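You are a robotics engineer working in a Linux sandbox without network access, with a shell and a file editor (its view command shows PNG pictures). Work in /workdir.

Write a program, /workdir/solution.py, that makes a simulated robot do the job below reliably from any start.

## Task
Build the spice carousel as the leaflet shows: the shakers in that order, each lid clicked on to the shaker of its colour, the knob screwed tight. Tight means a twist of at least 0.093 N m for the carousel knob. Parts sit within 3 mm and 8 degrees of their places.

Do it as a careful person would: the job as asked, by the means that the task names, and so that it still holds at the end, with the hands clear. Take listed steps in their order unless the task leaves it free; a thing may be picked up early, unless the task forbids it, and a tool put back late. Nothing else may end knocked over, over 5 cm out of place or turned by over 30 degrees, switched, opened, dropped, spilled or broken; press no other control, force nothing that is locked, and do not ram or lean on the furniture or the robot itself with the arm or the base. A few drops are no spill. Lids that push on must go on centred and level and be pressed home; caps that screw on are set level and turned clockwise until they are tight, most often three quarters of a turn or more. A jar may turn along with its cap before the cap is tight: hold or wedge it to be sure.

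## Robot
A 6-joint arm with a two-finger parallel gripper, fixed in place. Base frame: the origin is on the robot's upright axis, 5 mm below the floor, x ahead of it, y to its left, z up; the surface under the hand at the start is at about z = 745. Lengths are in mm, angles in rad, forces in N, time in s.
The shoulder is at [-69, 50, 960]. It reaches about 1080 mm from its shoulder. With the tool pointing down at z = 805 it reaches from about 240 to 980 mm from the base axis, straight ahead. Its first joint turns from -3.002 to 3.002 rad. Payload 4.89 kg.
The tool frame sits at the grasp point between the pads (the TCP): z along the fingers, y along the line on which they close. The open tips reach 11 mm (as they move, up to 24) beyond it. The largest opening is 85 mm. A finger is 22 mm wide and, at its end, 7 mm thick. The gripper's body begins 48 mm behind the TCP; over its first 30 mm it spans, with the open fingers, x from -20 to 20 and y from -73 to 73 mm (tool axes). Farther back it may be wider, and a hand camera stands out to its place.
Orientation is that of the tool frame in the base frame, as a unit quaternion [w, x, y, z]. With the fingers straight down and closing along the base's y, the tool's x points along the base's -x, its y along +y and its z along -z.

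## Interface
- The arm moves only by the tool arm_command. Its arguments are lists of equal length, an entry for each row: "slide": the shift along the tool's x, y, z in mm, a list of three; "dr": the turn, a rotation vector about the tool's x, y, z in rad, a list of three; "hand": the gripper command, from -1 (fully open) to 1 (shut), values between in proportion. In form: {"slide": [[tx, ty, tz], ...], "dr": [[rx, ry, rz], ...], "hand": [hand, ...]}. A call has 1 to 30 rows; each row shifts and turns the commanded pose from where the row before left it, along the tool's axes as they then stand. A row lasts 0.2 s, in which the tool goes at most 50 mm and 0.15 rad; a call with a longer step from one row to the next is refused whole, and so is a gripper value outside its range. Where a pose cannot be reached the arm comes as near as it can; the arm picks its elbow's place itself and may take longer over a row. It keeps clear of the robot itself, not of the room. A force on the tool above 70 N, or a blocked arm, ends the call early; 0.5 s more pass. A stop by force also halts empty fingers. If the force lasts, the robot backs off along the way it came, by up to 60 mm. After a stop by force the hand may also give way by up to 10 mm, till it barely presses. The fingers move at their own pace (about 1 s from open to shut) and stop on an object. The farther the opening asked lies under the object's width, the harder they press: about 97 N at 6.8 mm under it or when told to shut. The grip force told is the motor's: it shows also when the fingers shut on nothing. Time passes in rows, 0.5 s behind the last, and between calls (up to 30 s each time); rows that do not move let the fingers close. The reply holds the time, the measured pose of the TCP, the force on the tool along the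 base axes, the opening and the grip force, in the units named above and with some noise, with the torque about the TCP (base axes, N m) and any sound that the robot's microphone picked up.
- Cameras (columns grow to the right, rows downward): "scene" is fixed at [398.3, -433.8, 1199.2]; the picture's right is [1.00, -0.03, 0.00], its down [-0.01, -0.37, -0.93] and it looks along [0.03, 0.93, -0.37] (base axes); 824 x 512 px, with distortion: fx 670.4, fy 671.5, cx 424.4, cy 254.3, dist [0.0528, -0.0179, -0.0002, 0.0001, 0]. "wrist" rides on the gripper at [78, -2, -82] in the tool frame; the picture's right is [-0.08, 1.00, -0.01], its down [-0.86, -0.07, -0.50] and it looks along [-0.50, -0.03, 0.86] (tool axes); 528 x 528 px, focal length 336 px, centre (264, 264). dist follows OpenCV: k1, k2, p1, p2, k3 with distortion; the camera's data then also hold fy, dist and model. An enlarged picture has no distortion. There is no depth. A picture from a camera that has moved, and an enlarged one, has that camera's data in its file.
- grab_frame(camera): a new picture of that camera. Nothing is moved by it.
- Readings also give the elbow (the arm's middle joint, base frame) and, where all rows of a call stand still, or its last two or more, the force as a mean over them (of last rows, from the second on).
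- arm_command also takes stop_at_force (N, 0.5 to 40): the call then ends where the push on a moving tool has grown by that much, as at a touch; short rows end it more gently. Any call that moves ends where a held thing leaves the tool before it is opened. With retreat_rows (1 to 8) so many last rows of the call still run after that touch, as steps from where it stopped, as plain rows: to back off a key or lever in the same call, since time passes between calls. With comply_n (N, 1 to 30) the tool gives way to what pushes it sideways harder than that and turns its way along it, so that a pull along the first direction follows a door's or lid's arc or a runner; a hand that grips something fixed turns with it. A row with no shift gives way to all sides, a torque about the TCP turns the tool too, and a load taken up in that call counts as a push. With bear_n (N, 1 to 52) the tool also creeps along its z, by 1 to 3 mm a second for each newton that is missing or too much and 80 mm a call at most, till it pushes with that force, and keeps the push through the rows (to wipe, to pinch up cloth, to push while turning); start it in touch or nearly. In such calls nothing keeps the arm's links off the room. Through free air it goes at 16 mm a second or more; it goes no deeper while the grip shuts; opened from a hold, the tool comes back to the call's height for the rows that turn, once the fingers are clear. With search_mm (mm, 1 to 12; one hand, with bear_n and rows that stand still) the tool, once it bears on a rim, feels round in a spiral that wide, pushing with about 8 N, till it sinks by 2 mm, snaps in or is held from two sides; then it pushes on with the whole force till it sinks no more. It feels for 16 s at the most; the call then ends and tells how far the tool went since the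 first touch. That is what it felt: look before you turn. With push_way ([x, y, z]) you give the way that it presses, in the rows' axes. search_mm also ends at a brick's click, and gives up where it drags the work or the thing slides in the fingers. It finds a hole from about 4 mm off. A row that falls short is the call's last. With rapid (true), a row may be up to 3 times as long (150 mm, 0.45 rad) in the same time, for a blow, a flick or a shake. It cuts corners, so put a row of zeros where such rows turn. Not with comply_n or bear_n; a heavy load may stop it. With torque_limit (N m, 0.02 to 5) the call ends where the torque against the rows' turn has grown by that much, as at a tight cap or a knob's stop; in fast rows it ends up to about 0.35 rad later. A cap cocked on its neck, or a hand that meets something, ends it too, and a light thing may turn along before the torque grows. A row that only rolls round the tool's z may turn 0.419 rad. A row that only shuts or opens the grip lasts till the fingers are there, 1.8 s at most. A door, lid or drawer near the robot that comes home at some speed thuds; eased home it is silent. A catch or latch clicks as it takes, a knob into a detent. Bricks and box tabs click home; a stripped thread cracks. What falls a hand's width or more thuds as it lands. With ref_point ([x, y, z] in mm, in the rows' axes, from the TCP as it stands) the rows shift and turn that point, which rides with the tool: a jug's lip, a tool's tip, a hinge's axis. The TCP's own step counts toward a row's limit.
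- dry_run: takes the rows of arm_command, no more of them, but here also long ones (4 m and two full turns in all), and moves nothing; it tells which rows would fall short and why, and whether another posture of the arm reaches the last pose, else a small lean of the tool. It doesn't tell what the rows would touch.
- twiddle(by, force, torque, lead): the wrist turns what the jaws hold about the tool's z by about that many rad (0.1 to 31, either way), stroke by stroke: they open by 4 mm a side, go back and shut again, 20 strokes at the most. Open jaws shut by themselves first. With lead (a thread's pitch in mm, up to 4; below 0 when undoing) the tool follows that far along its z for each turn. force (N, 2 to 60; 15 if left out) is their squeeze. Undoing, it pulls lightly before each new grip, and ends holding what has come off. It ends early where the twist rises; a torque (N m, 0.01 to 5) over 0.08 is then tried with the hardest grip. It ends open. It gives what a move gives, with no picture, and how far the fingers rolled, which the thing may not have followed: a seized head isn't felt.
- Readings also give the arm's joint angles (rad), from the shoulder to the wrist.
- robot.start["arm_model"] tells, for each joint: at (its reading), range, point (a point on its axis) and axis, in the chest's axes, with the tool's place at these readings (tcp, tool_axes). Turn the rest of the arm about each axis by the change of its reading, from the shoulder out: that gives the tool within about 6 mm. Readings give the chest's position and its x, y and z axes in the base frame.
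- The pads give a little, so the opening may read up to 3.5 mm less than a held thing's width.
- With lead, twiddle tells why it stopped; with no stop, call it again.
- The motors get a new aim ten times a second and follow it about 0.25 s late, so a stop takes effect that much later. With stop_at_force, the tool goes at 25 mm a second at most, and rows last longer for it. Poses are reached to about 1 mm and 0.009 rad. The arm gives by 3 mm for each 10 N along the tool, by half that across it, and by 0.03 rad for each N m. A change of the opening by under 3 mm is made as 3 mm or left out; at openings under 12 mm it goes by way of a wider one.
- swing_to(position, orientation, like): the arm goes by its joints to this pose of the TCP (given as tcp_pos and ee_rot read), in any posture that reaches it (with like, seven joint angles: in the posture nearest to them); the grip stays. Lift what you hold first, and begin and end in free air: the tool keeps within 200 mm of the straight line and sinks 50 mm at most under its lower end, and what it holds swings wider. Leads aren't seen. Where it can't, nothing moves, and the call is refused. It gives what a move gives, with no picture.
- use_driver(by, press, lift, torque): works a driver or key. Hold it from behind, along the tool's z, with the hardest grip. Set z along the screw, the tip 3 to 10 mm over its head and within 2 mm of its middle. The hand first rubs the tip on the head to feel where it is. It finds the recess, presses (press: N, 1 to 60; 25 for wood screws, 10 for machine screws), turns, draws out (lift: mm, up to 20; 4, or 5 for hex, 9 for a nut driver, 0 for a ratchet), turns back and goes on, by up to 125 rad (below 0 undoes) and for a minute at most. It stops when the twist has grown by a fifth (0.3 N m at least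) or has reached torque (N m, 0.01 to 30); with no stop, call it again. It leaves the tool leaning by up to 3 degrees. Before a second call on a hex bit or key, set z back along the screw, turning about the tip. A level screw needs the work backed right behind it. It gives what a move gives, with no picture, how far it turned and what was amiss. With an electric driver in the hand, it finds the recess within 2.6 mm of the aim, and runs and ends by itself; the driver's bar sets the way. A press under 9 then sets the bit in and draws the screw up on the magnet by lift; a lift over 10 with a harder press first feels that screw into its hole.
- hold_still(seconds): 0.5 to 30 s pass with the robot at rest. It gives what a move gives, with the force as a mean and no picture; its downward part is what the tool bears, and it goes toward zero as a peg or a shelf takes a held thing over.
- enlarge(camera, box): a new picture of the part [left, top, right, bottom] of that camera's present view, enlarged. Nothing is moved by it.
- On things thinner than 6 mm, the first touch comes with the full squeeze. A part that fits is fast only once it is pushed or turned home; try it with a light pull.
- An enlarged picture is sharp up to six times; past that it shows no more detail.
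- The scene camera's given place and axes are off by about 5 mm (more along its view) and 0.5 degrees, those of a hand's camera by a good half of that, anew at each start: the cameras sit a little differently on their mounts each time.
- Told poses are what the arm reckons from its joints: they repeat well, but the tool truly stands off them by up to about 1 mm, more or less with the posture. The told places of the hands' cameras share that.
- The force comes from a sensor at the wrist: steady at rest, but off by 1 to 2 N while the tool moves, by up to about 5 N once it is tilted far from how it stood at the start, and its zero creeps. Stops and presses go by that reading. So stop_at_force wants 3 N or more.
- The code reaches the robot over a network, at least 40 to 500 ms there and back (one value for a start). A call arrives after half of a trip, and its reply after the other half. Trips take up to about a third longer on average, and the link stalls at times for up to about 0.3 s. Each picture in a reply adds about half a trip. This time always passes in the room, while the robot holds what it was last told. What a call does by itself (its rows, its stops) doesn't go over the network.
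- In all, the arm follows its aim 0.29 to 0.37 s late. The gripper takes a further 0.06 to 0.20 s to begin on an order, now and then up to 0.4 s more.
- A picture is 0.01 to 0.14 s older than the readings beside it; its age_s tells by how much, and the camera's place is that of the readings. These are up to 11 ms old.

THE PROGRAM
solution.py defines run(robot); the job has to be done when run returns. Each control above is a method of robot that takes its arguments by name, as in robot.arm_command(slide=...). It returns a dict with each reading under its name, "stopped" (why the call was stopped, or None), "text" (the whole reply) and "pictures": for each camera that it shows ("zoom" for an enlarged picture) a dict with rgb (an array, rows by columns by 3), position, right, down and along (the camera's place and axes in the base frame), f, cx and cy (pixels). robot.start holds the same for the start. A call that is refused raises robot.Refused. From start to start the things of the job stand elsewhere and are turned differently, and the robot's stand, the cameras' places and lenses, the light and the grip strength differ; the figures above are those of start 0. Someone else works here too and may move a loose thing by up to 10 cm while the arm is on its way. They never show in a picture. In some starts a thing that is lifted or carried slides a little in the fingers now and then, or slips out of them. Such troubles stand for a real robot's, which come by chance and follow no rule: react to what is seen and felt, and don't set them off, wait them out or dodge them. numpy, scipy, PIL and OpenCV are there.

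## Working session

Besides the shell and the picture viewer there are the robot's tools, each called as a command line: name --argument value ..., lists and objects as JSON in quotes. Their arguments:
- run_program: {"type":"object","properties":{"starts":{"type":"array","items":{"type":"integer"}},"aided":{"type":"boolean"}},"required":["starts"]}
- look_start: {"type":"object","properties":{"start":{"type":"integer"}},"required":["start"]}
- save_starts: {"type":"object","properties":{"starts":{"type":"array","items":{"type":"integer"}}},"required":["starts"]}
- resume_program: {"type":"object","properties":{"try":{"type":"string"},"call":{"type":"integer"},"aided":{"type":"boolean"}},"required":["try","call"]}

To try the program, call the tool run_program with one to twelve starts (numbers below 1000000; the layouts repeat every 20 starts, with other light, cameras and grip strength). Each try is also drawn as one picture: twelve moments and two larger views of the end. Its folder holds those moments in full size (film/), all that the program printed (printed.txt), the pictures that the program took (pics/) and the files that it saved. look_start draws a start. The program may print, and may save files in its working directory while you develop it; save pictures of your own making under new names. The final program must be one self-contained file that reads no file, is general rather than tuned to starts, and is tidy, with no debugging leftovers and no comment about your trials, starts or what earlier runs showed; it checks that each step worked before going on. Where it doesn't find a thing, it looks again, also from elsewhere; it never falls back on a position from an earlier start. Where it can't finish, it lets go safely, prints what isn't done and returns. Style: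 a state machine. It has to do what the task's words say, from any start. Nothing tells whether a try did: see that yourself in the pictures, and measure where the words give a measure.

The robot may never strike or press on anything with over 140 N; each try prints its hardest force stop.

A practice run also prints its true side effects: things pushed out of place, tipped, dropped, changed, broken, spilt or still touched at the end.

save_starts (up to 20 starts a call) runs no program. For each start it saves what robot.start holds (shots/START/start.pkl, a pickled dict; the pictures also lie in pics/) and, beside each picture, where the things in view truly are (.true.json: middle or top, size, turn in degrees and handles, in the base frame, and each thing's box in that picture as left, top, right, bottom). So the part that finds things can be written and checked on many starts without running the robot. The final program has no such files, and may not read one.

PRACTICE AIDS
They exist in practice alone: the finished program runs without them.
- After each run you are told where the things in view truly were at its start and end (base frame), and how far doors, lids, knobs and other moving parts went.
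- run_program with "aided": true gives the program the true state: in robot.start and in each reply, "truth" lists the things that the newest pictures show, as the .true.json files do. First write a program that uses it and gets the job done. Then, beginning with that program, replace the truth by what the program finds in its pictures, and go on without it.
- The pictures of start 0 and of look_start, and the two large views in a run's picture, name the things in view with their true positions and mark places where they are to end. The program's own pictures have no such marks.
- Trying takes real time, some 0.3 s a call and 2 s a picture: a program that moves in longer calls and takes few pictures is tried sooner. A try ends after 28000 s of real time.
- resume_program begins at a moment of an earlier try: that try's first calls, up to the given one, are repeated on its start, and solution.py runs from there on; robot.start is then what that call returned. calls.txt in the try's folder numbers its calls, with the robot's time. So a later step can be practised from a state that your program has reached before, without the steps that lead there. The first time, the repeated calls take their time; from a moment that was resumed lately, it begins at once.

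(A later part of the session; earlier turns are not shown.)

```bash
cd /workdir && d=$(ls -d runs/* | tail -1); grep -v STATE $d/dbg.txt | cut -c1-420 | head -70
```

```text
[13] cal [642.77 -39.55 750.5 ] 97.06 [ 0.18  2.12 -1.96] [0.12 0.03 0.12] 0.62 5
[19] leaflet [ -5.76 160.57  -0.94  30.2   -4.72] 3.89
[19] leaflet tints [[1.0, 0.2], [-0.4, -0.6], [0.3, -0.7], [-0.0, -0.0], [-0.4, 0.4]] [[1.5, 0.4], [-0.7, -0.8], [0.3, -1.3], [-0.1, 0.0], [-0.7, 0.6]]
[35] map turntable [648. 229. 782.] t0 q0.52; ring [493. -38. 753.] t10 q0.66; knob [494. 137. 761.] t5 q0.72; red shaker [ 570. -298.  782.] t1 q0.64; green shaker [ 535. -217.  782.] t1 q0.58; yellow shaker [ 751. -328.  784.] t1 q0.59; black shaker [ 528. -125.  782.] t1 q0.68; blue shaker [ 716. -220.  782.] t0 q0.60; red lid [ 481. -264.  754.] t12 q0.69; green lid [ 743. -380.  757.] t9 q0.67; yellow lid [474. 
[41] locate ring [492.58 -37.76 749.33] 0.72 0.83 moved [0.41 0.04 0.57] above board -1.17
[41] grasp [497.86 -36.94 775.1 ] slant 27.5 roll 0.23 58.51 True 6.1
[44] last look [-0.97  0.23 -0.01] 0.92
[48]    held kept [-7.85  0.01 27.22] [ 26.65  -0.01 -50.73] 0.88 free [-8.01  0.17 27.49] [ 26.41  -1.36 -50.83] 0.9
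[48] hold ring [-7.67 -0.83 27.01] [ 0.47  0.   -0.89] -> [-7.85  0.01 27.22] [ 0.47 -0.   -0.89] 0.88 42.4 42.51
[50]    held kept [-7.94 -0.07 27.27] [ 26.65   0.   -50.73] 0.9 free [-7.97 -0.11 27.32] [ 26.56   0.36 -50.77] 0.9
[50] hold ring [-7.85  0.01 27.22] [ 0.47 -0.   -0.89] -> [-7.94 -0.07 27.27] [ 0.47  0.   -0.89] 0.9 42.4 42.51
[54] lined up [ 0.1  -0.01  0.09] [-1.4  0.5 -0.7]
[55] lowered -1.51 [-2.2  0.   3.6]
[61] inspect ring [ 0.08 -0.43 -0.69] 0.24 0.67
[67] locate turntable [648.11 229.34 749.92] 0.13 0.65 moved [ 0.2  -0.29 -0.17] above board -0.59
[67] grasp [648.1  229.46 810.24] slant 0.0 roll 0.01 43.95 True 113.93
[70] last look [-0.12 -0.34  0.01] 0.66
[74]    held kept [ 0.83 -0.35 59.67] [  0.03   0.21 -57.3 ] 0.67 free [ 0.83 -0.36 59.66] [  0.08   0.33 -57.3 ] 0.67
[74] hold turntable [ 0.59 -1.52 59.77] [-0.    0.01 -1.  ] -> [ 0.83 -0.35 59.67] [ 0.  0. -1.] 0.67 28.0 27.95
[76]    held kept [ 0.82 -0.35 59.8 ] [  0.02   0.21 -57.3 ] 0.65 free [ 0.81 -0.37 59.85] [  0.     0.39 -57.3 ] 0.65
[76] hold turntable [ 0.83 -0.35 59.67] [ 0.  0. -1.] -> [ 0.82 -0.35 59.8 ] [ 0.  0. -1.] 0.65 28.0 27.95
[80] lined up [-0.12  0.41 -0.17] [-0.4 -0.6 -1.7]
[81]     arm_command {'stop_at_force': 9} stopped in row 19: touch [643.5, -39.4, 843.8] [-0.6, -0.1, -0.1] [0.04, -0.12, 0.0] 28.0
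[81] lowered -0.09 [-0.6 -0.1 -0.1]
[87] inspect turntable [ 0.1   0.55 -0.22] 0.13 0.59
[93] locate knob [493.32 136.44 749.97] 0.48 0.68 moved [-1.44 -0.83  2.58] above board -0.54
[93] grasp [493.13 136.43 775.1 ] slant 0.0 roll 0.06 46.86 True 36.05
[96] last look [-0.04 -0.15 -0.  ] 0.77
[100]    held kept [-0.17 -0.06 26.01] [  0.35  -0.   -57.3 ] 0.85 free [-0.39 -0.05 26.14] [  1.03  -0.03 -57.29] 0.86
[100] hold knob [-0.17 -0.58 25.83] [ 0.01  0.   -1.  ] -> [-0.17 -0.06 26.01] [ 0.01 -0.   -1.  ] 0.85 30.8 30.86
[102]    held kept [-0.17 -0.04 26.01] [  0.37  -0.   -57.3 ] 0.76 free [-0.23 -0.03 26.  ] [  0.69  -0.06 -57.3 ] 0.76
[102] hold knob [-0.17 -0.06 26.01] [ 0.01 -0.   -1.  ] -> [-0.17 -0.04 26.01] [ 0.01 -0.   -1.  ] 0.76 30.8 30.86
[105] lined up [ 0.03  0.21 -0.49] [-0.3  0.2  0. ]
[106]     arm_command {'stop_at_force': 5} stopped in row 4: touch [642.7, -39.9, 886.0] [-0.7, -0.2, 0.9] [0.04, -0.1, 0.0] 30.8
[106] knob touch 8.54 [-0.7 -0.2  0.9]
[107]     twiddle {'by': 12.0, 'force': 15, 'torque': 0.15, 'lead': 1.25} fingers rolled: 12.008 | strokes: 5 [642.1, -39.5, 885.1] [0.1, -0.2, 0.0] [0.02, -0.01, -0.02] 45.2
[107] twiddled 7.64
[108]     twiddle {'by': 12.0, 'force': 15, 'torque': 0.15, 'lead': 1.25} fingers rolled: 12.008 | strokes: 5 [641.9, -39.5, 883.9] [-0.1, 0.0, -0.3] [-0.01, -0.04, -0.02] 45.2
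[108] twiddled 6.45
[109]     twiddle {'by': 12.0, 'force': 15, 'torque': 0.15, 'lead': 1.25} fingers rolled: 8.692 | strokes: 5 | stopped: the twist at the wrist rose to the torque asked for [642.2, -38.7, 883.0] [0.0, 0.6, 0.0] [-0.09, 0.0, -0.01] 44.8
[109] twiddled 5.55
[115] inspect knob [0.11 1.   1.67] 0.63 0.6
[121] locate red shaker [ 568.72 -298.4   749.58] 0.4 0.69 moved [-1.08 -0.09 -0.21] above board -0.93
[121] tint red shaker [1.55 0.38]
[121] grasp [ 569.08 -298.51  797.68] slant 0.0 roll 0.06 57.74 True 33.18
[124] last look [-0.14 -0.11 -0.01] 0.71
[128]    held kept [ 1.24 -0.05 47.34] [ -0.19   0.   -57.3 ] 0.8 free [ 1.2  -0.05 47.2 ] [  0.    -0.02 -57.3 ] 0.8
[128] hold red shaker [ 1.22 -0.13 47.53] [-0. -0. -1.] -> [ 1.24 -0.05 47.34] [-0.  0. -1.] 0.8 41.2 41.74
[130] turntable -17.26 [0.3  0.64 0.  ] 0.59
[134] base turntable [0.26 0.68 0.24] [ 0.   -0.04  0.02] 0.57
[136]    held kept [ 1.28 -0.03 47.21] [ -0.13  -0.01 -57.3 ] 0.79 free [ 1.28 -0.02 46.92] [  0.1   -0.04 -57.3 ] 0.8
[136] hold red shaker [ 1.24 -0.05 47.34] [-0.  0. -1.] -> [ 1.28 -0.03 47.21] [-0. -0. -1.] 0.79 41.2 41.74
[137] lined up [ 0.19 -0.44 -0.17] [-0.3 -0.3  0. ]
[138]     arm_command {'stop_at_force': 9} stopped in row 5: touch [592.3, -21.2, 838.4] [-0.4, 0.5, 1.1] [-0.11, -0.16, 0.0] 41.2
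[138] lowered -0.56 [-0.4  0.5  1.1]
[144] inspect red shaker [ 1.05 -0.35 -0.73] 0.06 0.72
[150] locate green shaker [ 534.89 -217.8   749.3 ] 0.19 0.69 moved [-0.29 -0.97 -0.75] above board -1.2
[150] tint green shaker [-0.53 -0.84]
[150] grasp [ 535.01 -217.94  797.41] slant 0.0 roll 0.01 57.74 True 11.28
[153] last look [-0.29  0.3  -0.  ] 0.75
[157]    held kept [ 0.06  0.01 47.92] [  0.13   0.01 -57.3 ] 0.79 free [ 0.12 -0.08 47.63] [  0.28   0.21 -57.3 ] 0.81
[157] hold green shaker [-0.   0.9 48.2] [ 0. -0. -1.] -> [ 0.06  0.01 47.92] [ 0.  0. -1.] 0.79 41.2 41.74
[159] turntable -0.04 [ 0.62 -0.51 -0.01] 0.61
[163] base turntable [ 0.51 -0.02  0.01] [-0.01 -0.24  0.12] 0.51
[165]    held kept [ 0.11  0.03 47.74] [  0.17  -0.   -57.3 ] 0.75 free [ 0.17  0.06 47.32] [  0.43  -0.13 -57.3 ] 0.75
[165] hold green shaker [ 0.06  0.01 47.92] [ 0.  0. -1.] -> [ 0.11  0.03 47.74] [ 0. -0. -1.] 0.75 41.2 41.74
[167] lined up [-0.18  0.31  0.33] [-0.5  0.6 -0.6]
[168] lowered -0.56 [-0.9 -0.8  6.9]
[174] inspect green shaker [ 0.43 -0.58 -0.36] 0.72 0.71
[180] locate yellow shaker [ 749.69 -329.03  749.44] 1.13 0.61 moved [-1.32 -1.18 -2.39] above board -1.06
```

```bash
cd /workdir && ls && wc -l src/*.py dev/*.py && cat build.sh && cat src/00_head.py src/10_shapes.py
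```

```text
build.sh
dev
pics
runs
shots
solution.py
src
start0
v
  110 src/00_head.py
  116 src/10_shapes.py
  248 src/20_vision.py
  218 src/22_find.py
  171 src/30_arm.py
  227 src/40_plan.py
  394 src/50_job.py
    2 src/90_run.py
   43 dev/base.py
   32 dev/collect.py
   36 dev/devhead.py
   36 dev/lib.py
   32 dev/m1.py
   45 dev/meas.py
    9 dev/mont.py
    6 dev/t1.py
    6 dev/t2.py
   31 dev/t3.py
   12 dev/t4.py
   22 dev/t5.py
 1796 total
#!/bin/bash
# build.sh [extra dev file] : development build;  build.sh final : clean build (drops dbg lines)
cd /workdir
if [ "$1" = final ]; then cat src/*.py | grep -v '^\s*dbg(' > solution.py; else cat src/*.py dev/devhead.py $1 > solution.py; fi
python3 -c "import ast;ast.parse(open('/workdir/solution.py').read())"
"""Builds the spice carousel: bearing ring, turntable, knob, shakers, lids.

All parts are solids of revolution. They are found, and measured on the table,
in the hand and in their places, by fitting their outlines to pictures of the
wrist camera. Lengths are in mm, angles in rad, forces in N.
"""
import collections
import enum
import functools
import itertools

import cv2
import numpy as np
from scipy import ndimage
from scipy.optimize import linear_sum_assignment, minimize
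from scipy.spatial.transform import Rotation

UP = np.array([0.0, 0.0, 1.0])
COLOURS = ("red", "green", "yellow", "black", "blue")
TABLE_GUESS = 745.0  # only to begin the search; the real heights are measured
SQUEEZE = {"ring": 4.5, "turntable": 6.0, "knob": 4.0, "shaker": 4.5, "lid": 5.0}  # opening asked under the width


# ---------------------------------------------------------------- geometry

def unit(v):
    v = np.asarray(v, float)
    return v / np.maximum(np.linalg.norm(v, axis=-1, keepdims=True), 1e-12)


def turn(rotvec):
    return Rotation.from_rotvec(rotvec).as_matrix()


def rotvec_of(matrix):
    return Rotation.from_matrix(matrix).as_rotvec()


def angle_between(a, b):
    return float(np.arctan2(np.linalg.norm(np.cross(a, b)), np.dot(a, b)))


def align(a, b):
    """The least rotation that takes direction a to direction b."""
    axis = np.cross(a, b)
    if np.linalg.norm(axis) < 1e-9:
        axis = np.cross(a, [0.6, 0.8, 0.0])
    return turn(unit(axis) * angle_between(a, b))


def heading(angle):
    return np.array([np.cos(angle), np.sin(angle), 0.0])


def bearing(v):
    return float(np.arctan2(v[1], v[0]))


def wrap(angle):
    return (angle + np.pi) % (2 * np.pi) - np.pi


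def level_distance(a, b):
    return float(np.hypot(a[0] - b[0], a[1] - b[1]))


def at_height(point, z):
    return np.array([point[0], point[1], z])


def tool_down(yaw, lean=0.0):
    """Tool axes with the fingers down and the camera looking toward heading yaw.

    A positive lean swings the camera up over the fingers.
    """
    return turn(UP * yaw) @ np.diag([-1.0, 1.0, -1.0]) @ turn([0.0, lean, 0.0])


class Pose:
    """A rigid placement: origin p and axes R (columns)."""

    def __init__(self, p, R=None):
        self.p = np.array(p, float)
        self.R = np.eye(3) if R is None else np.array(R, float)

    def __matmul__(self, other):
        return Pose(self.p + self.R @ other.p, self.R @ other.R)

    def __call__(self, points):
        return np.asarray(points, float) @ self.R.T + self.p

    def inverse(self):
        return Pose(-self.R.T @ self.p, self.R.T)

    def moved(self, shift):
        return Pose(self.p + shift, self.R)

    def toward(self, other, share):
        spin = rotvec_of(self.R.T @ other.R)
        return Pose(self.p + share * (other.p - self.p), self.R @ turn(share * spin))

    @property
    def axis(self):
        return self.R[:, 2]

    @property
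    def tilt(self):
        return angle_between(self.axis, UP)


# ------------------------------------------------------------------ shapes

class Lathe:
    """A surface of revolution, from rows of (radius, height, crease).

    The rows run outward along the underside, up the wall and inward over the
    top. crease weighs a corner as an edge when it is not on the silhouette;
    the rim of a hole has a negative one and is seen only from its open side.
    """

    def __init__(self, rows, centre=(0.0, 0.0)):
        self.rows = np.array(rows, float)
        self.centre = np.array([centre[0], centre[1], 0.0])

    def outline(self, eye, spacing):
        """Points, tangents and weights of the edges that are seen from eye."""
        r, h, crease = self.rows.T
        out, up = unit(np.column_stack([np.diff(h), -np.diff(r)])).T
        eye = eye - self.centre
        away, side = np.hypot(eye[0], eye[1]), bearing(eye)
        pieces = []
        for i in range(1, len(r) - 1):
            count = int(np.clip(2 * np.pi * r[i] / spacing, 16, 160))
            phi = (np.arange(count) + 0.5) * 2 * np.pi / count
            below, above = (out[j] * (away * np.cos(phi - side) - r[i])
                            + up[j] * (eye[2] - h[i]) > 0 for j in (i - 1, i))
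            weight = np.where(below & above, abs(crease[i]), 0.0)
            if crease[i] >= 0:
                weight[below != above] = 1.0
            else:
                face = below if abs(up[i - 1]) > abs(up[i]) else above
                weight[face] = -crease[i]
            c, s, zero = np.cos(phi), np.sin(phi), np.zeros(count)
            pieces.append(np.column_stack([r[i] * c, r[i] * s, h[i] + zero, -s, c, zero, weight])[weight > 0])
        for j in np.flatnonzero(out > 0.05):
            cosine = (r[j] - up[j] * (eye[2] - h[j]) / out[j]) / max(away, 1e-6)
            length = np.hypot(r[j + 1] - r[j], h[j + 1] - h[j])
            count = int(length * away / np.linalg.norm(eye) / spacing + 0.5)
            if abs(cosine) >= 1 or count == 0:
                continue
            share = (np.arange(count)[:, None] + 0.5) / count
            for phi in (side - np.arccos(cosine), side + np.arccos(cosine)):
                a, b = (r[k] * heading(phi) + h[k] * UP for k in (j, j + 1))
                pieces.append(np.column_stack([a + share * (b - a), np.tile(np.append(unit(b - a), 1.0), (count, 1))]))
        edges = np.vstack(pieces)
        edges[:, :3] += self.centre
        return edges


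class Shape:
    """A part at its nominal size; its origin is the middle of its underside."""

    def __init__(self, radius, height, surfaces, keyed=False):
        self.radius, self.height, self.surfaces, self.keyed = radius, height, surfaces, keyed

    def outline(self, pose, scale, eye, spacing):
        eye = pose.inverse()(eye) / scale
        edges = np.vstack([surface.outline(eye, spacing) for surface in self.surfaces])
        return pose(edges[:, :3] * scale), edges[:, 3:6] @ pose.R.T, edges[:, 6]


FOOT_TOP, SPINDLE_TOP = 24.8, 120.0
SEAT_CIRCLE, SEAT_FLOOR, SEAT_RIM = 56.85, 7.9, 21.0
HUB_RADIUS = 14.4
KNOB_SEAT, LID_SEAT = 104.0, 57.0
BOARD_THICKNESS = 8.5
RING_LEAN = 0.48  # the hand leans so that the spindle passes beside its palm

FOOT_DISC = Lathe([(0, 3.8, 0), (77.6, 3.8, 1), (77.6, 21.6, 0.4), (74.5, FOOT_TOP, 0.4), (0, FOOT_TOP, 0)])
SPINDLE_TIP = Lathe([(3.85, 108, 0), (3.85, 118.8, 0), (2.7, SPINDLE_TOP, 0.5), (0, SPINDLE_TOP, 0)])
PLATE = Lathe([(0, 0, 0), (85.66, 0, 1), (85.66, 6.7, 0.3), (84.6, SEAT_FLOOR, 0), (0, SEAT_FLOOR, 0)])
HUB = Lathe([(HUB_RADIUS, 30, 0), (HUB_RADIUS, 64.8, 0.6), (13.7, 65.5, 0), (6.9, 65.5, -0.3),
             (5.35, 63.9, -0.7), (5.35, 0, 0)])
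SEATS = [Lathe([(25.6, 7.8, 0), (25.6, SEAT_FLOOR, 1), (25.6, 20.1, 0.2), (22.1, 20.1, -0.7), (22.1, SEAT_FLOOR, 0)],
               SEAT_CIRCLE * heading(k * 2 * np.pi / 5)) for k in range(5)]
RING_BORE = Lathe([(12, 9.8, 0), (7.0, 9.8, -0.5), (5.55, 8.3, -1), (5.55, 0, 0)])
LABEL = Lathe([(21.5, 16.9, 0), (21.5, 17, 1), (21.5, 46.8, 1), (21.5, 46.9, 0)])
SPICE_TOP = Lathe([(16.8, 56.5, 0), (16.8, 59.7, 0.6), (0, 59.7, 0)])
SPICE_BODY = [Lathe([(0, 2.4, 0), (20.2, 2.4, 0.3), (20.2, 15, 0)]), Lathe([(20.2, 48, 0), (20.2, 52.5, 0), (16.8, 56.5, 0)])]
GLASS = [Lathe([(0, 0, 0), (21.3, 0, 0), (21.3, 15, 0)]), Lathe([(21.3, 48, 0), (21.3, 53, 0), (17.7, 57, 0)]),
         Lathe([(17.7, 57, 0), (17.7, 66, 0), (0, 66, 0)])]

SHAPES = {
    "foot": Shape(77.6, SPINDLE_TOP, [FOOT_DISC, SPINDLE_TIP]),
    "ring": Shape(21.9, 9.8, [Lathe([(0, 0, 0), (21.9, 0, 1), (21.9, 8.9, 0.4), (21.0, 9.8, 0), (0, 9.8, 0)]),
                              RING_BORE]),
    "turntable": Shape(85.66, 65.5, [PLATE, HUB] + SEATS, keyed=True),
    "knob": Shape(15.9, 27.6, [Lathe([(0, 0, 0), (15.75, 0, 1), (15.9, 15.4, 0.3), (14.25, 22, 0), (8, 27.6, 0.3),
                                      (0, 27.6, 0)])]),
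    "shaker": Shape(21.5, 66.6, [LABEL, SPICE_TOP]),
    "lid": Shape(21.7, 15.0, [Lathe([(0, 0, 0), (21.15, 0, 1), (21.66, 13.5, 0.3), (20.2, 15, 0.2), (0, 15, 0)])]),
}
FILLED_SHAKER = Shape(21.5, 66.6, [LABEL, SPICE_TOP] + SPICE_BODY)
SHAKER_ENDS = Shape(21.5, 66.6, [SPICE_TOP] + SPICE_BODY + GLASS)


class Part:
    """A part of the kit where it was last seen. Only shakers and lids have a colour."""

    def __init__(self, kind, pose, quality=0.0, colour=None):
        self.kind, self.pose, self.quality, self.colour = kind, pose, quality, colour
        self.shape = SHAPES[kind]

    @property
    def name(self):
        return f"{self.colour} {self.kind}" if self.colour else self.kind

    def middle(self, scale):
        return self.pose.p + 0.5 * self.shape.height * scale * self.pose.axis


def pivoted(pose, height, axis):
    """The pose turned to this axis about the point at height on its own."""
    return Pose(pose.p + height * (pose.axis - axis), align(pose.axis, axis) @ pose.R)
```

```bash
cd /workdir && cat src/30_arm.py src/40_plan.py
```

```text
# --------------------------------------------------------------------- arm

class Setback(Exception):
    """A step did not work; the state machine decides what to try next."""


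def tip_reach(width):
    """How far the finger tips stand beyond the TCP at this opening."""
    return float(np.sqrt(57.15 ** 2 - (min(width, 85.0) / 2 - 5) ** 2) - 33.0)


def hand_boxes(width):
    """The gripper as boxes (low corner, high corner) in the tool frame; the fingers come first."""
    tip, pad = tip_reach(width), width / 2
    finger = [((-11, pad, tip - 38), (11, pad + 8, tip)),
              ((-8, pad + 8, tip - 38), (8, pad + 14, tip - 7)),
              ((-14, pad, -85), (14, min(pad + 32, 74), tip - 37))]
    mirrored = [((a[0], -b[1], a[2]), (b[0], -a[1], b[2])) for a, b in finger]
    return np.array(finger + mirrored + [((-20, -45, -80), (20, 45, -48)), ((-20, -70, -90), (20, 70, -62)),
                                         ((38, -22, -120), (108, 22, -68)), ((-62, -22, -120), (-20, 22, -70))], float)


def box_corners(box, margin=0.0):
    return np.array(list(itertools.product(*zip(box[0] - margin, box[1] + margin))))


class Linkage:
    """Where the arm's links are for a pose of the tool, in the posture that it starts in."""

    def __init__(self, start):
        model = start["arm_model"]
        point, axis = np.array(model["point"]), np.array(model["axis"])
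        self.base = point[0] + start["chest position"]
        self.offset = (point[5] - point[0]) @ axis[1]
        self.upper, self.fore = (np.linalg.norm(np.cross(point[j] - point[i], axis[1])) for i, j in ((1, 3), (3, 4)))
        self.side = (point[5] - point[4]) @ axis[1]
        self.link = abs((point[6] - point[5]) @ axis[5])
        self.stem = abs((np.array(model["tcp"]) - point[5]) @ axis[6])

    def spheres(self, tool):
        """Rows of (x, y, z, radius) that cover wrist and forearm; None if the pose is out of reach."""
        head = tool.p - self.stem * tool.axis
        span = level_distance(head, self.base)
        if span < 2.2 * self.offset:
            return None
        normal = heading(bearing(head - self.base) - np.arcsin(self.offset / span) + np.pi / 2)
        ahead = unit(np.cross(tool.axis, normal))
        wrist = head - self.link * ahead
        chord = wrist - self.base - self.offset * normal
        length = np.linalg.norm(chord)
        if (not 230 < length < self.upper + self.fore - 12 or abs(tool.axis @ normal) > 0.88
                or angle_between(-tool.R[:, 0], ahead) > 2.6):
            return None
        bend = np.arccos((length ** 2 + self.fore ** 2 - self.upper ** 2) / (2 * length * self.fore))
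        back = turn(normal * bend) @ -unit(chord)
        stem = [(*(tool.p - d * tool.axis), 43) for d in (110, 135, 160, 190)]
        joints = [(*p, 62) for p in (head, (head + wrist) / 2, wrist, wrist - 0.5 * self.side * normal)]
        fore = [(*(wrist - self.side * normal + d * back), 62) for d in (0, 60, 120, 180)]
        return np.array(stem + joints + fore)


class Arm:
    """The robot's controls, in poses of the base frame."""

    def __init__(self, robot):
        self.robot = robot
        self.linkage = Linkage(robot.start)
        self.opening = 85.0
        self.take(robot.start)
        self.aim = self.pose
        self.mount_error = Pose([0, 0, 0])
        self.lens = View(robot.start["pictures"]["wrist"], self.mount_error)
        self.told_mount = self.pose.inverse() @ self.lens.told

    def take(self, reply):
        w, x, y, z = reply["ee_rot"]
        self.reply = reply
        self.pose = Pose(reply["tcp_pos"], Rotation.from_quat([x, y, z, w]).as_matrix())
        self.force = np.array(reply["wrist_force"], float)
        self.width = reply["gripper_width"]

    def call(self, control, **arguments):
        try:
            return getattr(self.robot, control)(**arguments)
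        except self.robot.Refused as refusal:
            raise Setback(f"the robot refused {control}: {refusal}") from refusal

    def resync(self):
        """Reckons the commanded pose from the measured one and from how far the arm gives."""
        give = self.pose.R @ (np.array([0.15, 0.15, 0.3]) * (self.force @ self.pose.R))
        self.aim = self.pose.moved(-give if np.linalg.norm(self.force) > 5 else np.zeros(3))

    def rows(self, poses, **options):
        """Runs one row to each pose. Returns why the call was stopped, or None."""
        steps = [a.inverse() @ b for a, b in zip([self.aim] + poses, poses)]
        self.take(self.call("arm_command", slide=[s.p.tolist() for s in steps],
                            dr=[rotvec_of(s.R).tolist() for s in steps],
                            hand=[1 - self.opening / 42.5] * len(steps), **options))
        self.aim = poses[-1]
        astray = (np.linalg.norm(self.aim.p - self.pose.p) > 2.2
                  or np.linalg.norm(rotvec_of(self.aim.R.T @ self.pose.R)) > 0.02)
        if self.reply["stopped"] or astray or "bear_n" in options:
            self.resync()
        return self.reply["stopped"]

    def move(self, *waypoints, pace=40.0, **options):
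        """Goes through the waypoints in straight lines, easing into the last. Returns why it stopped, or None."""
        poses = []
        for a, b in zip((self.aim,) + waypoints, waypoints):
            need = max(np.linalg.norm(b.p - a.p) / pace, np.linalg.norm(rotvec_of(a.R.T @ b.R)) / 0.14)
            shares = list(np.linspace(0, 1, int(need) + 2)[1:])
            if b is waypoints[-1] and need > 0.3 and pace > 10:
                shares.insert(-1, 1 - 0.08 / need)
            poses += [a.toward(b, share) for share in shares]
        for batch in np.array_split(np.arange(len(poses)), (len(poses) + 29) // 30):
            if self.rows([poses[i] for i in batch], **options):
                break
        return self.reply["stopped"]

    def move_freely(self, *waypoints, pace=40.0):
        if self.move(*waypoints, pace=pace) or np.linalg.norm(self.pose.p - waypoints[-1].p) > 12:
            raise Setback(f"the arm did not get there: {self.reply['stopped']}")

    def feel(self, target, force):
        """Goes slowly to target; tells whether a touch of that force ended the move."""
        return bool(self.move(target, pace=5.0, stop_at_force=force))

    def settle(self, target):
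        """Brings the measured pose, not just the commanded one, to target."""
        for _ in range(3):
            miss, twist = target.p - self.pose.p, rotvec_of(target.R @ self.pose.R.T)
            if np.linalg.norm(miss) < 0.6 and np.linalg.norm(twist) < 0.006:
                break
            goal = Pose(self.aim.p + miss, turn(twist) @ self.aim.R)
            self.move_freely(goal.moved(3 * UP), goal, pace=10.0)
        self.aim = target

    def grip(self, opening):
        self.opening = float(np.clip(opening, 0, 85))
        self.rows([self.aim] * 2)

    def rest(self):
        """Stands still for a moment; returns the mean force on the tool."""
        self.rows([self.aim] * 3)
        return np.array(self.reply.get("mean force", self.force), float)

    def heard(self, sound):
        return sound in self.reply["text"].lower()

    @property
    def mount(self):
        return self.told_mount @ self.mount_error

    def look(self, point=None, radius=None):
        """A view of the wrist camera: the whole picture, or enlarged to a ball round point."""
        if point is None:
            picture = self.call("grab_frame", camera="wrist")["pictures"]["wrist"]
        else:
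            self.lens.camera = self.pose @ self.mount
            uv = self.lens.project(point + radius * np.vstack([self.lens.camera.R.T, -self.lens.camera.R.T]))
            size = min(self.lens.rgb.shape[:2])
            side = int(np.clip(1.15 * np.ptp(uv, axis=0).max(), size / 6, size))
            left, top = (int(c) for c in np.clip(uv.mean(axis=0) - side / 2, 0, size - side))
            picture = self.call("enlarge", camera="wrist", box=[left, top, left + side, top + side])["pictures"]["zoom"]
        view = View(picture, self.mount_error)
        self.pose = view.told @ self.told_mount.inverse()
        for box in hand_boxes(self.width)[:7]:
            view.hide(self.pose(box_corners(box, 1.0)))
        return view


# ---------------------------------------------------------------- planning

@functools.lru_cache(maxsize=None)
def hand_spheres(width):
    """Rows of (x, y, z, radius) on the gripper's surface; all but the fingers get a margin."""
    rows = []
    for index, (low, high) in enumerate(hand_boxes(width)):
        step, margin = (6, 0.0) if index in (0, 1, 3, 4) else (14, 3.0)
        points = np.array(list(itertools.product(*(np.linspace(a, b, int((b - a) / step) + 2) for a, b in zip(low, high)))))
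        outside = (np.isclose(points, low) | np.isclose(points, high)).any(axis=1)
        rows.append(np.pad(points[outside], ((0, 0), (0, 1)), constant_values=margin))
    return np.vstack(rows)


def cylinders(part):
    """The (radius, height) of the cylinders that hold the part."""
    special = {"turntable": [(85.7, SEAT_RIM), (HUB_RADIUS, 65.5)], "foot": [(77.6, FOOT_TOP), (5.0, SPINDLE_TOP)]}
    return special.get(part.kind, [(part.shape.radius, part.shape.height)])


def hull_points(radius, height):
    return np.array([radius * heading(a) + h * UP for a in np.arange(16) * np.pi / 8 for h in (0, height)])


class World:
    """What is known of the table and the things on it, and which moves keep clear of them."""

    def __init__(self, arm, foot, scale):
        self.arm, self.scale = arm, scale
        self.frame = Pose(foot.p, turn(UP * (bearing(foot.p) - np.pi / 2)))
        self.bounds = np.array([-350.0, 350.0, -180.0, 140.0])
        self.sheet = self.frame @ Pose([0, 150, -3], turn([np.pi / 3, 0, 0]))
        self.cast = np.zeros(2)
        self.loose, self.built = {}, {}
        self.held = self.in_hand = None

    @property
    def board(self):
        return self.frame.p[2]

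    def things(self):
        return [Part("foot", self.frame), *self.built.values(), *self.loose.values()]

    def on_board(self, points, margin=0.0):
        u, v, _ = self.frame.inverse()(points).T
        left, right, front, back = self.bounds
        return (u > left + margin) & (u < right - margin) & (v > front + margin) & (v < back - margin)

    def room(self, spheres, ignore=None):
        """The least distance of these spheres from the things, the leaflet and the wall behind it."""
        points = spheres[:, :3]
        beside_sheet = np.abs(self.sheet.inverse()(points) - [0, 150, -90]) - [215, 155, 95]
        gaps = [np.linalg.norm(np.maximum(beside_sheet, 0), axis=1), 160 - (points - self.sheet.p) @ self.frame.R[:, 1]]
        for thing in self.things():
            if thing is not ignore:
                x, y, z = ((points - thing.pose.p) @ thing.pose.R).T
                for radius, height in np.array(cylinders(thing)) * self.scale:
                    out, over = np.hypot(x, y) - radius, np.abs(z - height / 2) - height / 2
                    gaps.append(np.hypot(np.maximum(out, 0), np.maximum(over, 0)) + np.minimum(np.maximum(out, over), 0))
        return float((np.min(gaps, axis=0) - spheres[:, 3]).min())

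    def clearance(self, tool, width, ignore=None, with_load=False):
        """The room round hand and arm at this pose; minus infinity if out of reach or into the table."""
        links = self.arm.linkage.spheres(tool)
        if links is None:
            return -np.inf
        hand = hand_spheres(round(width))
        spheres = [links, np.column_stack([tool(hand[:, :3]), hand[:, 3]])]
        if with_load and self.held:
            load = (tool @ self.in_hand)(hull_points(*cylinders(self.held)[0]) * self.scale)
            spheres.append(np.pad(load, ((0, 0), (0, 1))))
        spheres = np.vstack(spheres)
        ground = self.board - BOARD_THICKNESS * ~self.on_board(spheres[:, :3], -1.0)
        if (spheres[:, 2] - spheres[:, 3] - ground).min() < 0.2:
            return -np.inf
        return self.room(spheres, ignore)

    def within_reach(self, tool):
        """The pose, drawn in toward the robot as far as it takes to reach it."""
        for pull in range(0, 400, 10):
            nearer = tool.moved(-pull * heading(bearing(tool.p)))
            if self.arm.linkage.spheres(nearer) is not None:
                return nearer
        return tool

    def underside(self, R):
        """How far the hand and its load reach below the TCP with these tool axes."""
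        points = hand_spheres(round(self.arm.width))[:, :3]
        if self.held:
            points = np.vstack([points, self.in_hand(hull_points(*cylinders(self.held)[0]) * self.scale)])
        return float(-(points @ R[2]).min())

    def route(self, goal):
        """Waypoints to goal: up, across above the height of a shaker, and down."""
        start, width = self.arm.aim, self.arm.width
        swings = [align(-UP, end.axis) for end in (start, goal)]
        rolls = [wrap(bearing(-(swing.T @ end.R)[:, 0]) - bearing(end.p)) for swing, end in zip(swings, (start, goal))]
        halfway = (start.p + goal.p) / 2
        middle = Pose(halfway, turn(sum(rotvec_of(s) for s in swings) / 2) @ tool_down(bearing(halfway) + np.mean(rolls)))
        for height in range(80, 330, 20):
            raised = []
            for end in (start, middle, goal):
                z = max(end.p[2], self.board + height + self.underside(end.R))
                raised.append(self.within_reach(Pose(at_height(end.p, z), end.R)))
            legs = zip([start] + raised, raised + [goal], (0.5, 10.0, 10.0, 0.5))
            if all(self.leg_is_clear(a, b, width, margin) for a, b, margin in legs):
                return [w for w, end in zip(raised, (start, None, goal))
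                        if end is None or np.linalg.norm(w.p - end.p) > 1] + [goal]
        raise Setback("there is no clear way for the arm")

    def leg_is_clear(self, a, b, width, margin):
        count = int(np.linalg.norm(b.p - a.p) / 20 + np.linalg.norm(rotvec_of(a.R.T @ b.R)) / 0.15)
        return all(self.clearance(a.toward(b, (i + 0.5) / count), width, with_load=True) > margin for i in range(count))

    def stance(self, point, yaw, distance, ahead, aside=0.0, lean=0.0):
        """A pose of the tool from which the camera sees point at that distance and at those angles."""
        R = tool_down(yaw, lean)
        ray = R @ unit([-np.tan(ahead), np.tan(aside), 1.0])
        return Pose(point - distance * ray - R @ self.arm.mount.p, R)

    def viewpoint(self, point, yaw, distance, ahead, aside):
        """Like stance, but leaning or backing off as far as reach and room demand."""
        for lean, farther in itertools.product((0.0, -0.1, -0.2, -0.3, -0.45, -0.6), (0, 30, 70, 120)):
            tool = self.stance(point, yaw, distance + farther, max(ahead + lean, 0.17), aside, lean)
            if self.clearance(tool, self.arm.width, with_load=True) > 15:
                return tool
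        raise Setback("there is no place to look from")

    def grasp_pose(self, part, closing, lean):
        """The tool's pose that holds the part across closing, leaning by lean from its axis."""
        flipped = part.pose.tilt > 2.3
        axis = -part.pose.axis if flipped else part.pose.axis
        bottom = part.pose.p + flipped * part.shape.height * self.scale * part.pose.axis
        low = {"turntable": 38.0, "shaker": 27.0, "ring": 1.4}.get(part.kind, 2.0) * self.scale
        R = np.column_stack([np.cross(closing, -axis), closing, -axis]) @ turn([0, lean, 0])
        pinch = bottom + (low + 10 * np.cos(lean) + 11 * abs(np.sin(lean))) * axis
        return Pose(pinch - (tip_reach(self.girth(part)) - 10) * R[:, 2], R)

    def girth(self, part):
        return 2 * self.scale * (HUB_RADIUS if part.kind == "turntable" else part.shape.radius)

    def hover_over(self, grasp):
        """The pose from which the fingers come down to grasp, with their tips above a shaker's height."""
        way = unit(UP - grasp.R[2, 1] * grasp.R[:, 1])
        rise = max(self.board + 82 + self.underside(grasp.R) - grasp.p[2], 50)
        return grasp.moved(way * rise / way[2])

    def plan_grasp(self, part):
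        """The best grasp as (tool pose, opening, direct). Unless direct, the part has to be set down and taken anew."""
        girth, tilt, axis = self.girth(part), part.pose.tilt, part.pose.axis
        level = unit(np.cross(axis, UP)) if 0.05 < tilt < 3.09 else self.frame.R[:, 0]
        level = unit(level - (level @ axis) * axis)
        closings = [c for c in (turn(axis * a) @ level for a in np.arange(36) * np.pi / 18)
                    if abs(c[2]) < (0.1 if 0.8 < tilt < 2.3 else 0.26)]
        fitting = [RING_LEAN, -RING_LEAN] if part.kind == "ring" else [0.0]
        others = [a for size in (0.0, 0.2, 0.35, 0.5, 0.65, 0.8, 0.95, 1.08) for a in {size, -size}]
        choices = [(False, [0.79, -0.79])] if tilt > 2.3 else [(True, fitting), (False, others)]
        for direct, leans in choices:
            ranked = []
            for closing, lean in itertools.product(closings, leans):
                tool = self.grasp_pose(part, closing, lean)
                slant = angle_between(tool.axis, -UP)
                if slant < 1.1 and self.arm.linkage.spheres(self.hover_over(tool)) is not None:
                    cost = 2 * self.awkwardness(tool) + 8 * slant ** 2 + 8 * lean ** 2 + 15 * abs(closing[2])
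                    ranked.append((cost, tool))
            best = (-np.inf, None, None)
            for (cost, tool), spare in itertools.product(sorted(ranked, key=lambda r: r[0]), (16.0, 8.0)):
                cost += 0.5 * (16 - spare)
                if 12 - cost <= best[0]:
                    continue
                hover = self.hover_over(tool)
                room = min(self.clearance(tool, girth, part),
                           *(self.clearance(tool.toward(hover, s), girth + spare, part) for s in (0, 0.25, 0.5, 1)))
                merit = min(2 * room, 12) - cost
                if room > 1 and merit > best[0] and (direct or self.plan_rest(part, tool.inverse() @ part.pose)):
                    best = (merit, tool, girth + spare)
            if best[1]:
                return best[1], best[2], direct
        raise Setback(f"there is no room to grasp the {part.name}")

    def awkwardness(self, tool):
        """How far the hand is rolled from having its camera on the robot's side."""
        return abs(wrap(bearing(-(align(-UP, tool.axis).T @ tool.R)[:, 0]) - bearing(tool.p)))

    def plan_placing(self, part, in_hand, places):
        """Of these poses of the part, the one that leaves the hand the most room to put it there and let go."""
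        girth, best = self.girth(part), (-np.inf, None)
        ranked = [(2 * self.awkwardness(place @ in_hand.inverse()), place) for place in places]
        for cost, place in sorted(ranked, key=lambda r: r[0]):
            if 10 - cost <= best[0]:
                break
            tool = place @ in_hand.inverse()
            room = min(self.clearance(tool.moved(rise * UP), girth + 10, part) for rise in (0, 30, 115))
            if room > 0 and min(room, 10) - cost > best[0]:
                best = (min(room, 10) - cost, place)
        return best[1]

    def free_spots(self, part):
        """A few places on the board, clear of everything else, where the part can be set down."""
        radius = part.shape.radius * self.scale
        spots = grid(self.frame, self.bounds[:2], self.bounds[2:], 20.0)
        spots = spots[self.on_board(np.pad(spots, ((0, 0), (0, 1))), min(radius + 25, 60))]
        others = [thing for thing in self.things() if thing is not part]
        room = np.min([np.linalg.norm(spots - t.middle(self.scale)[:2], axis=1) - t.shape.radius for t in others], axis=0)
        merit = np.minimum(room - radius, 90) - 0.25 * np.maximum(np.linalg.norm(spots, axis=1) - 720, 0)
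        merit[room < radius + 15] = -np.inf
        return [at_height(spots[i], self.board) for i in best_spots(spots, merit, 70, 5, -100)]

    def plan_rest(self, part, in_hand):
        """Where and how to set the held part down: upright, or on its side if it is held upside down."""
        flipped = in_hand.axis[2] > 0.2
        lean = np.arctan2(in_hand.axis[0], -in_hand.axis[2])
        lean -= flipped * np.sign(lean) * np.pi / 2
        for spot in self.free_spots(part):
            places = []
            for yaw in np.arange(24) * np.pi / 12:
                R = tool_down(yaw, lean) @ in_hand.R
                if flipped:
                    places.append(Pose(spot + part.shape.radius * self.scale * UP, R))
                else:
                    places.append(Pose(spot, align(R[:, 2], UP) @ R))
            place = self.plan_placing(part, in_hand, places)
            if place:
                return place
        return None
```

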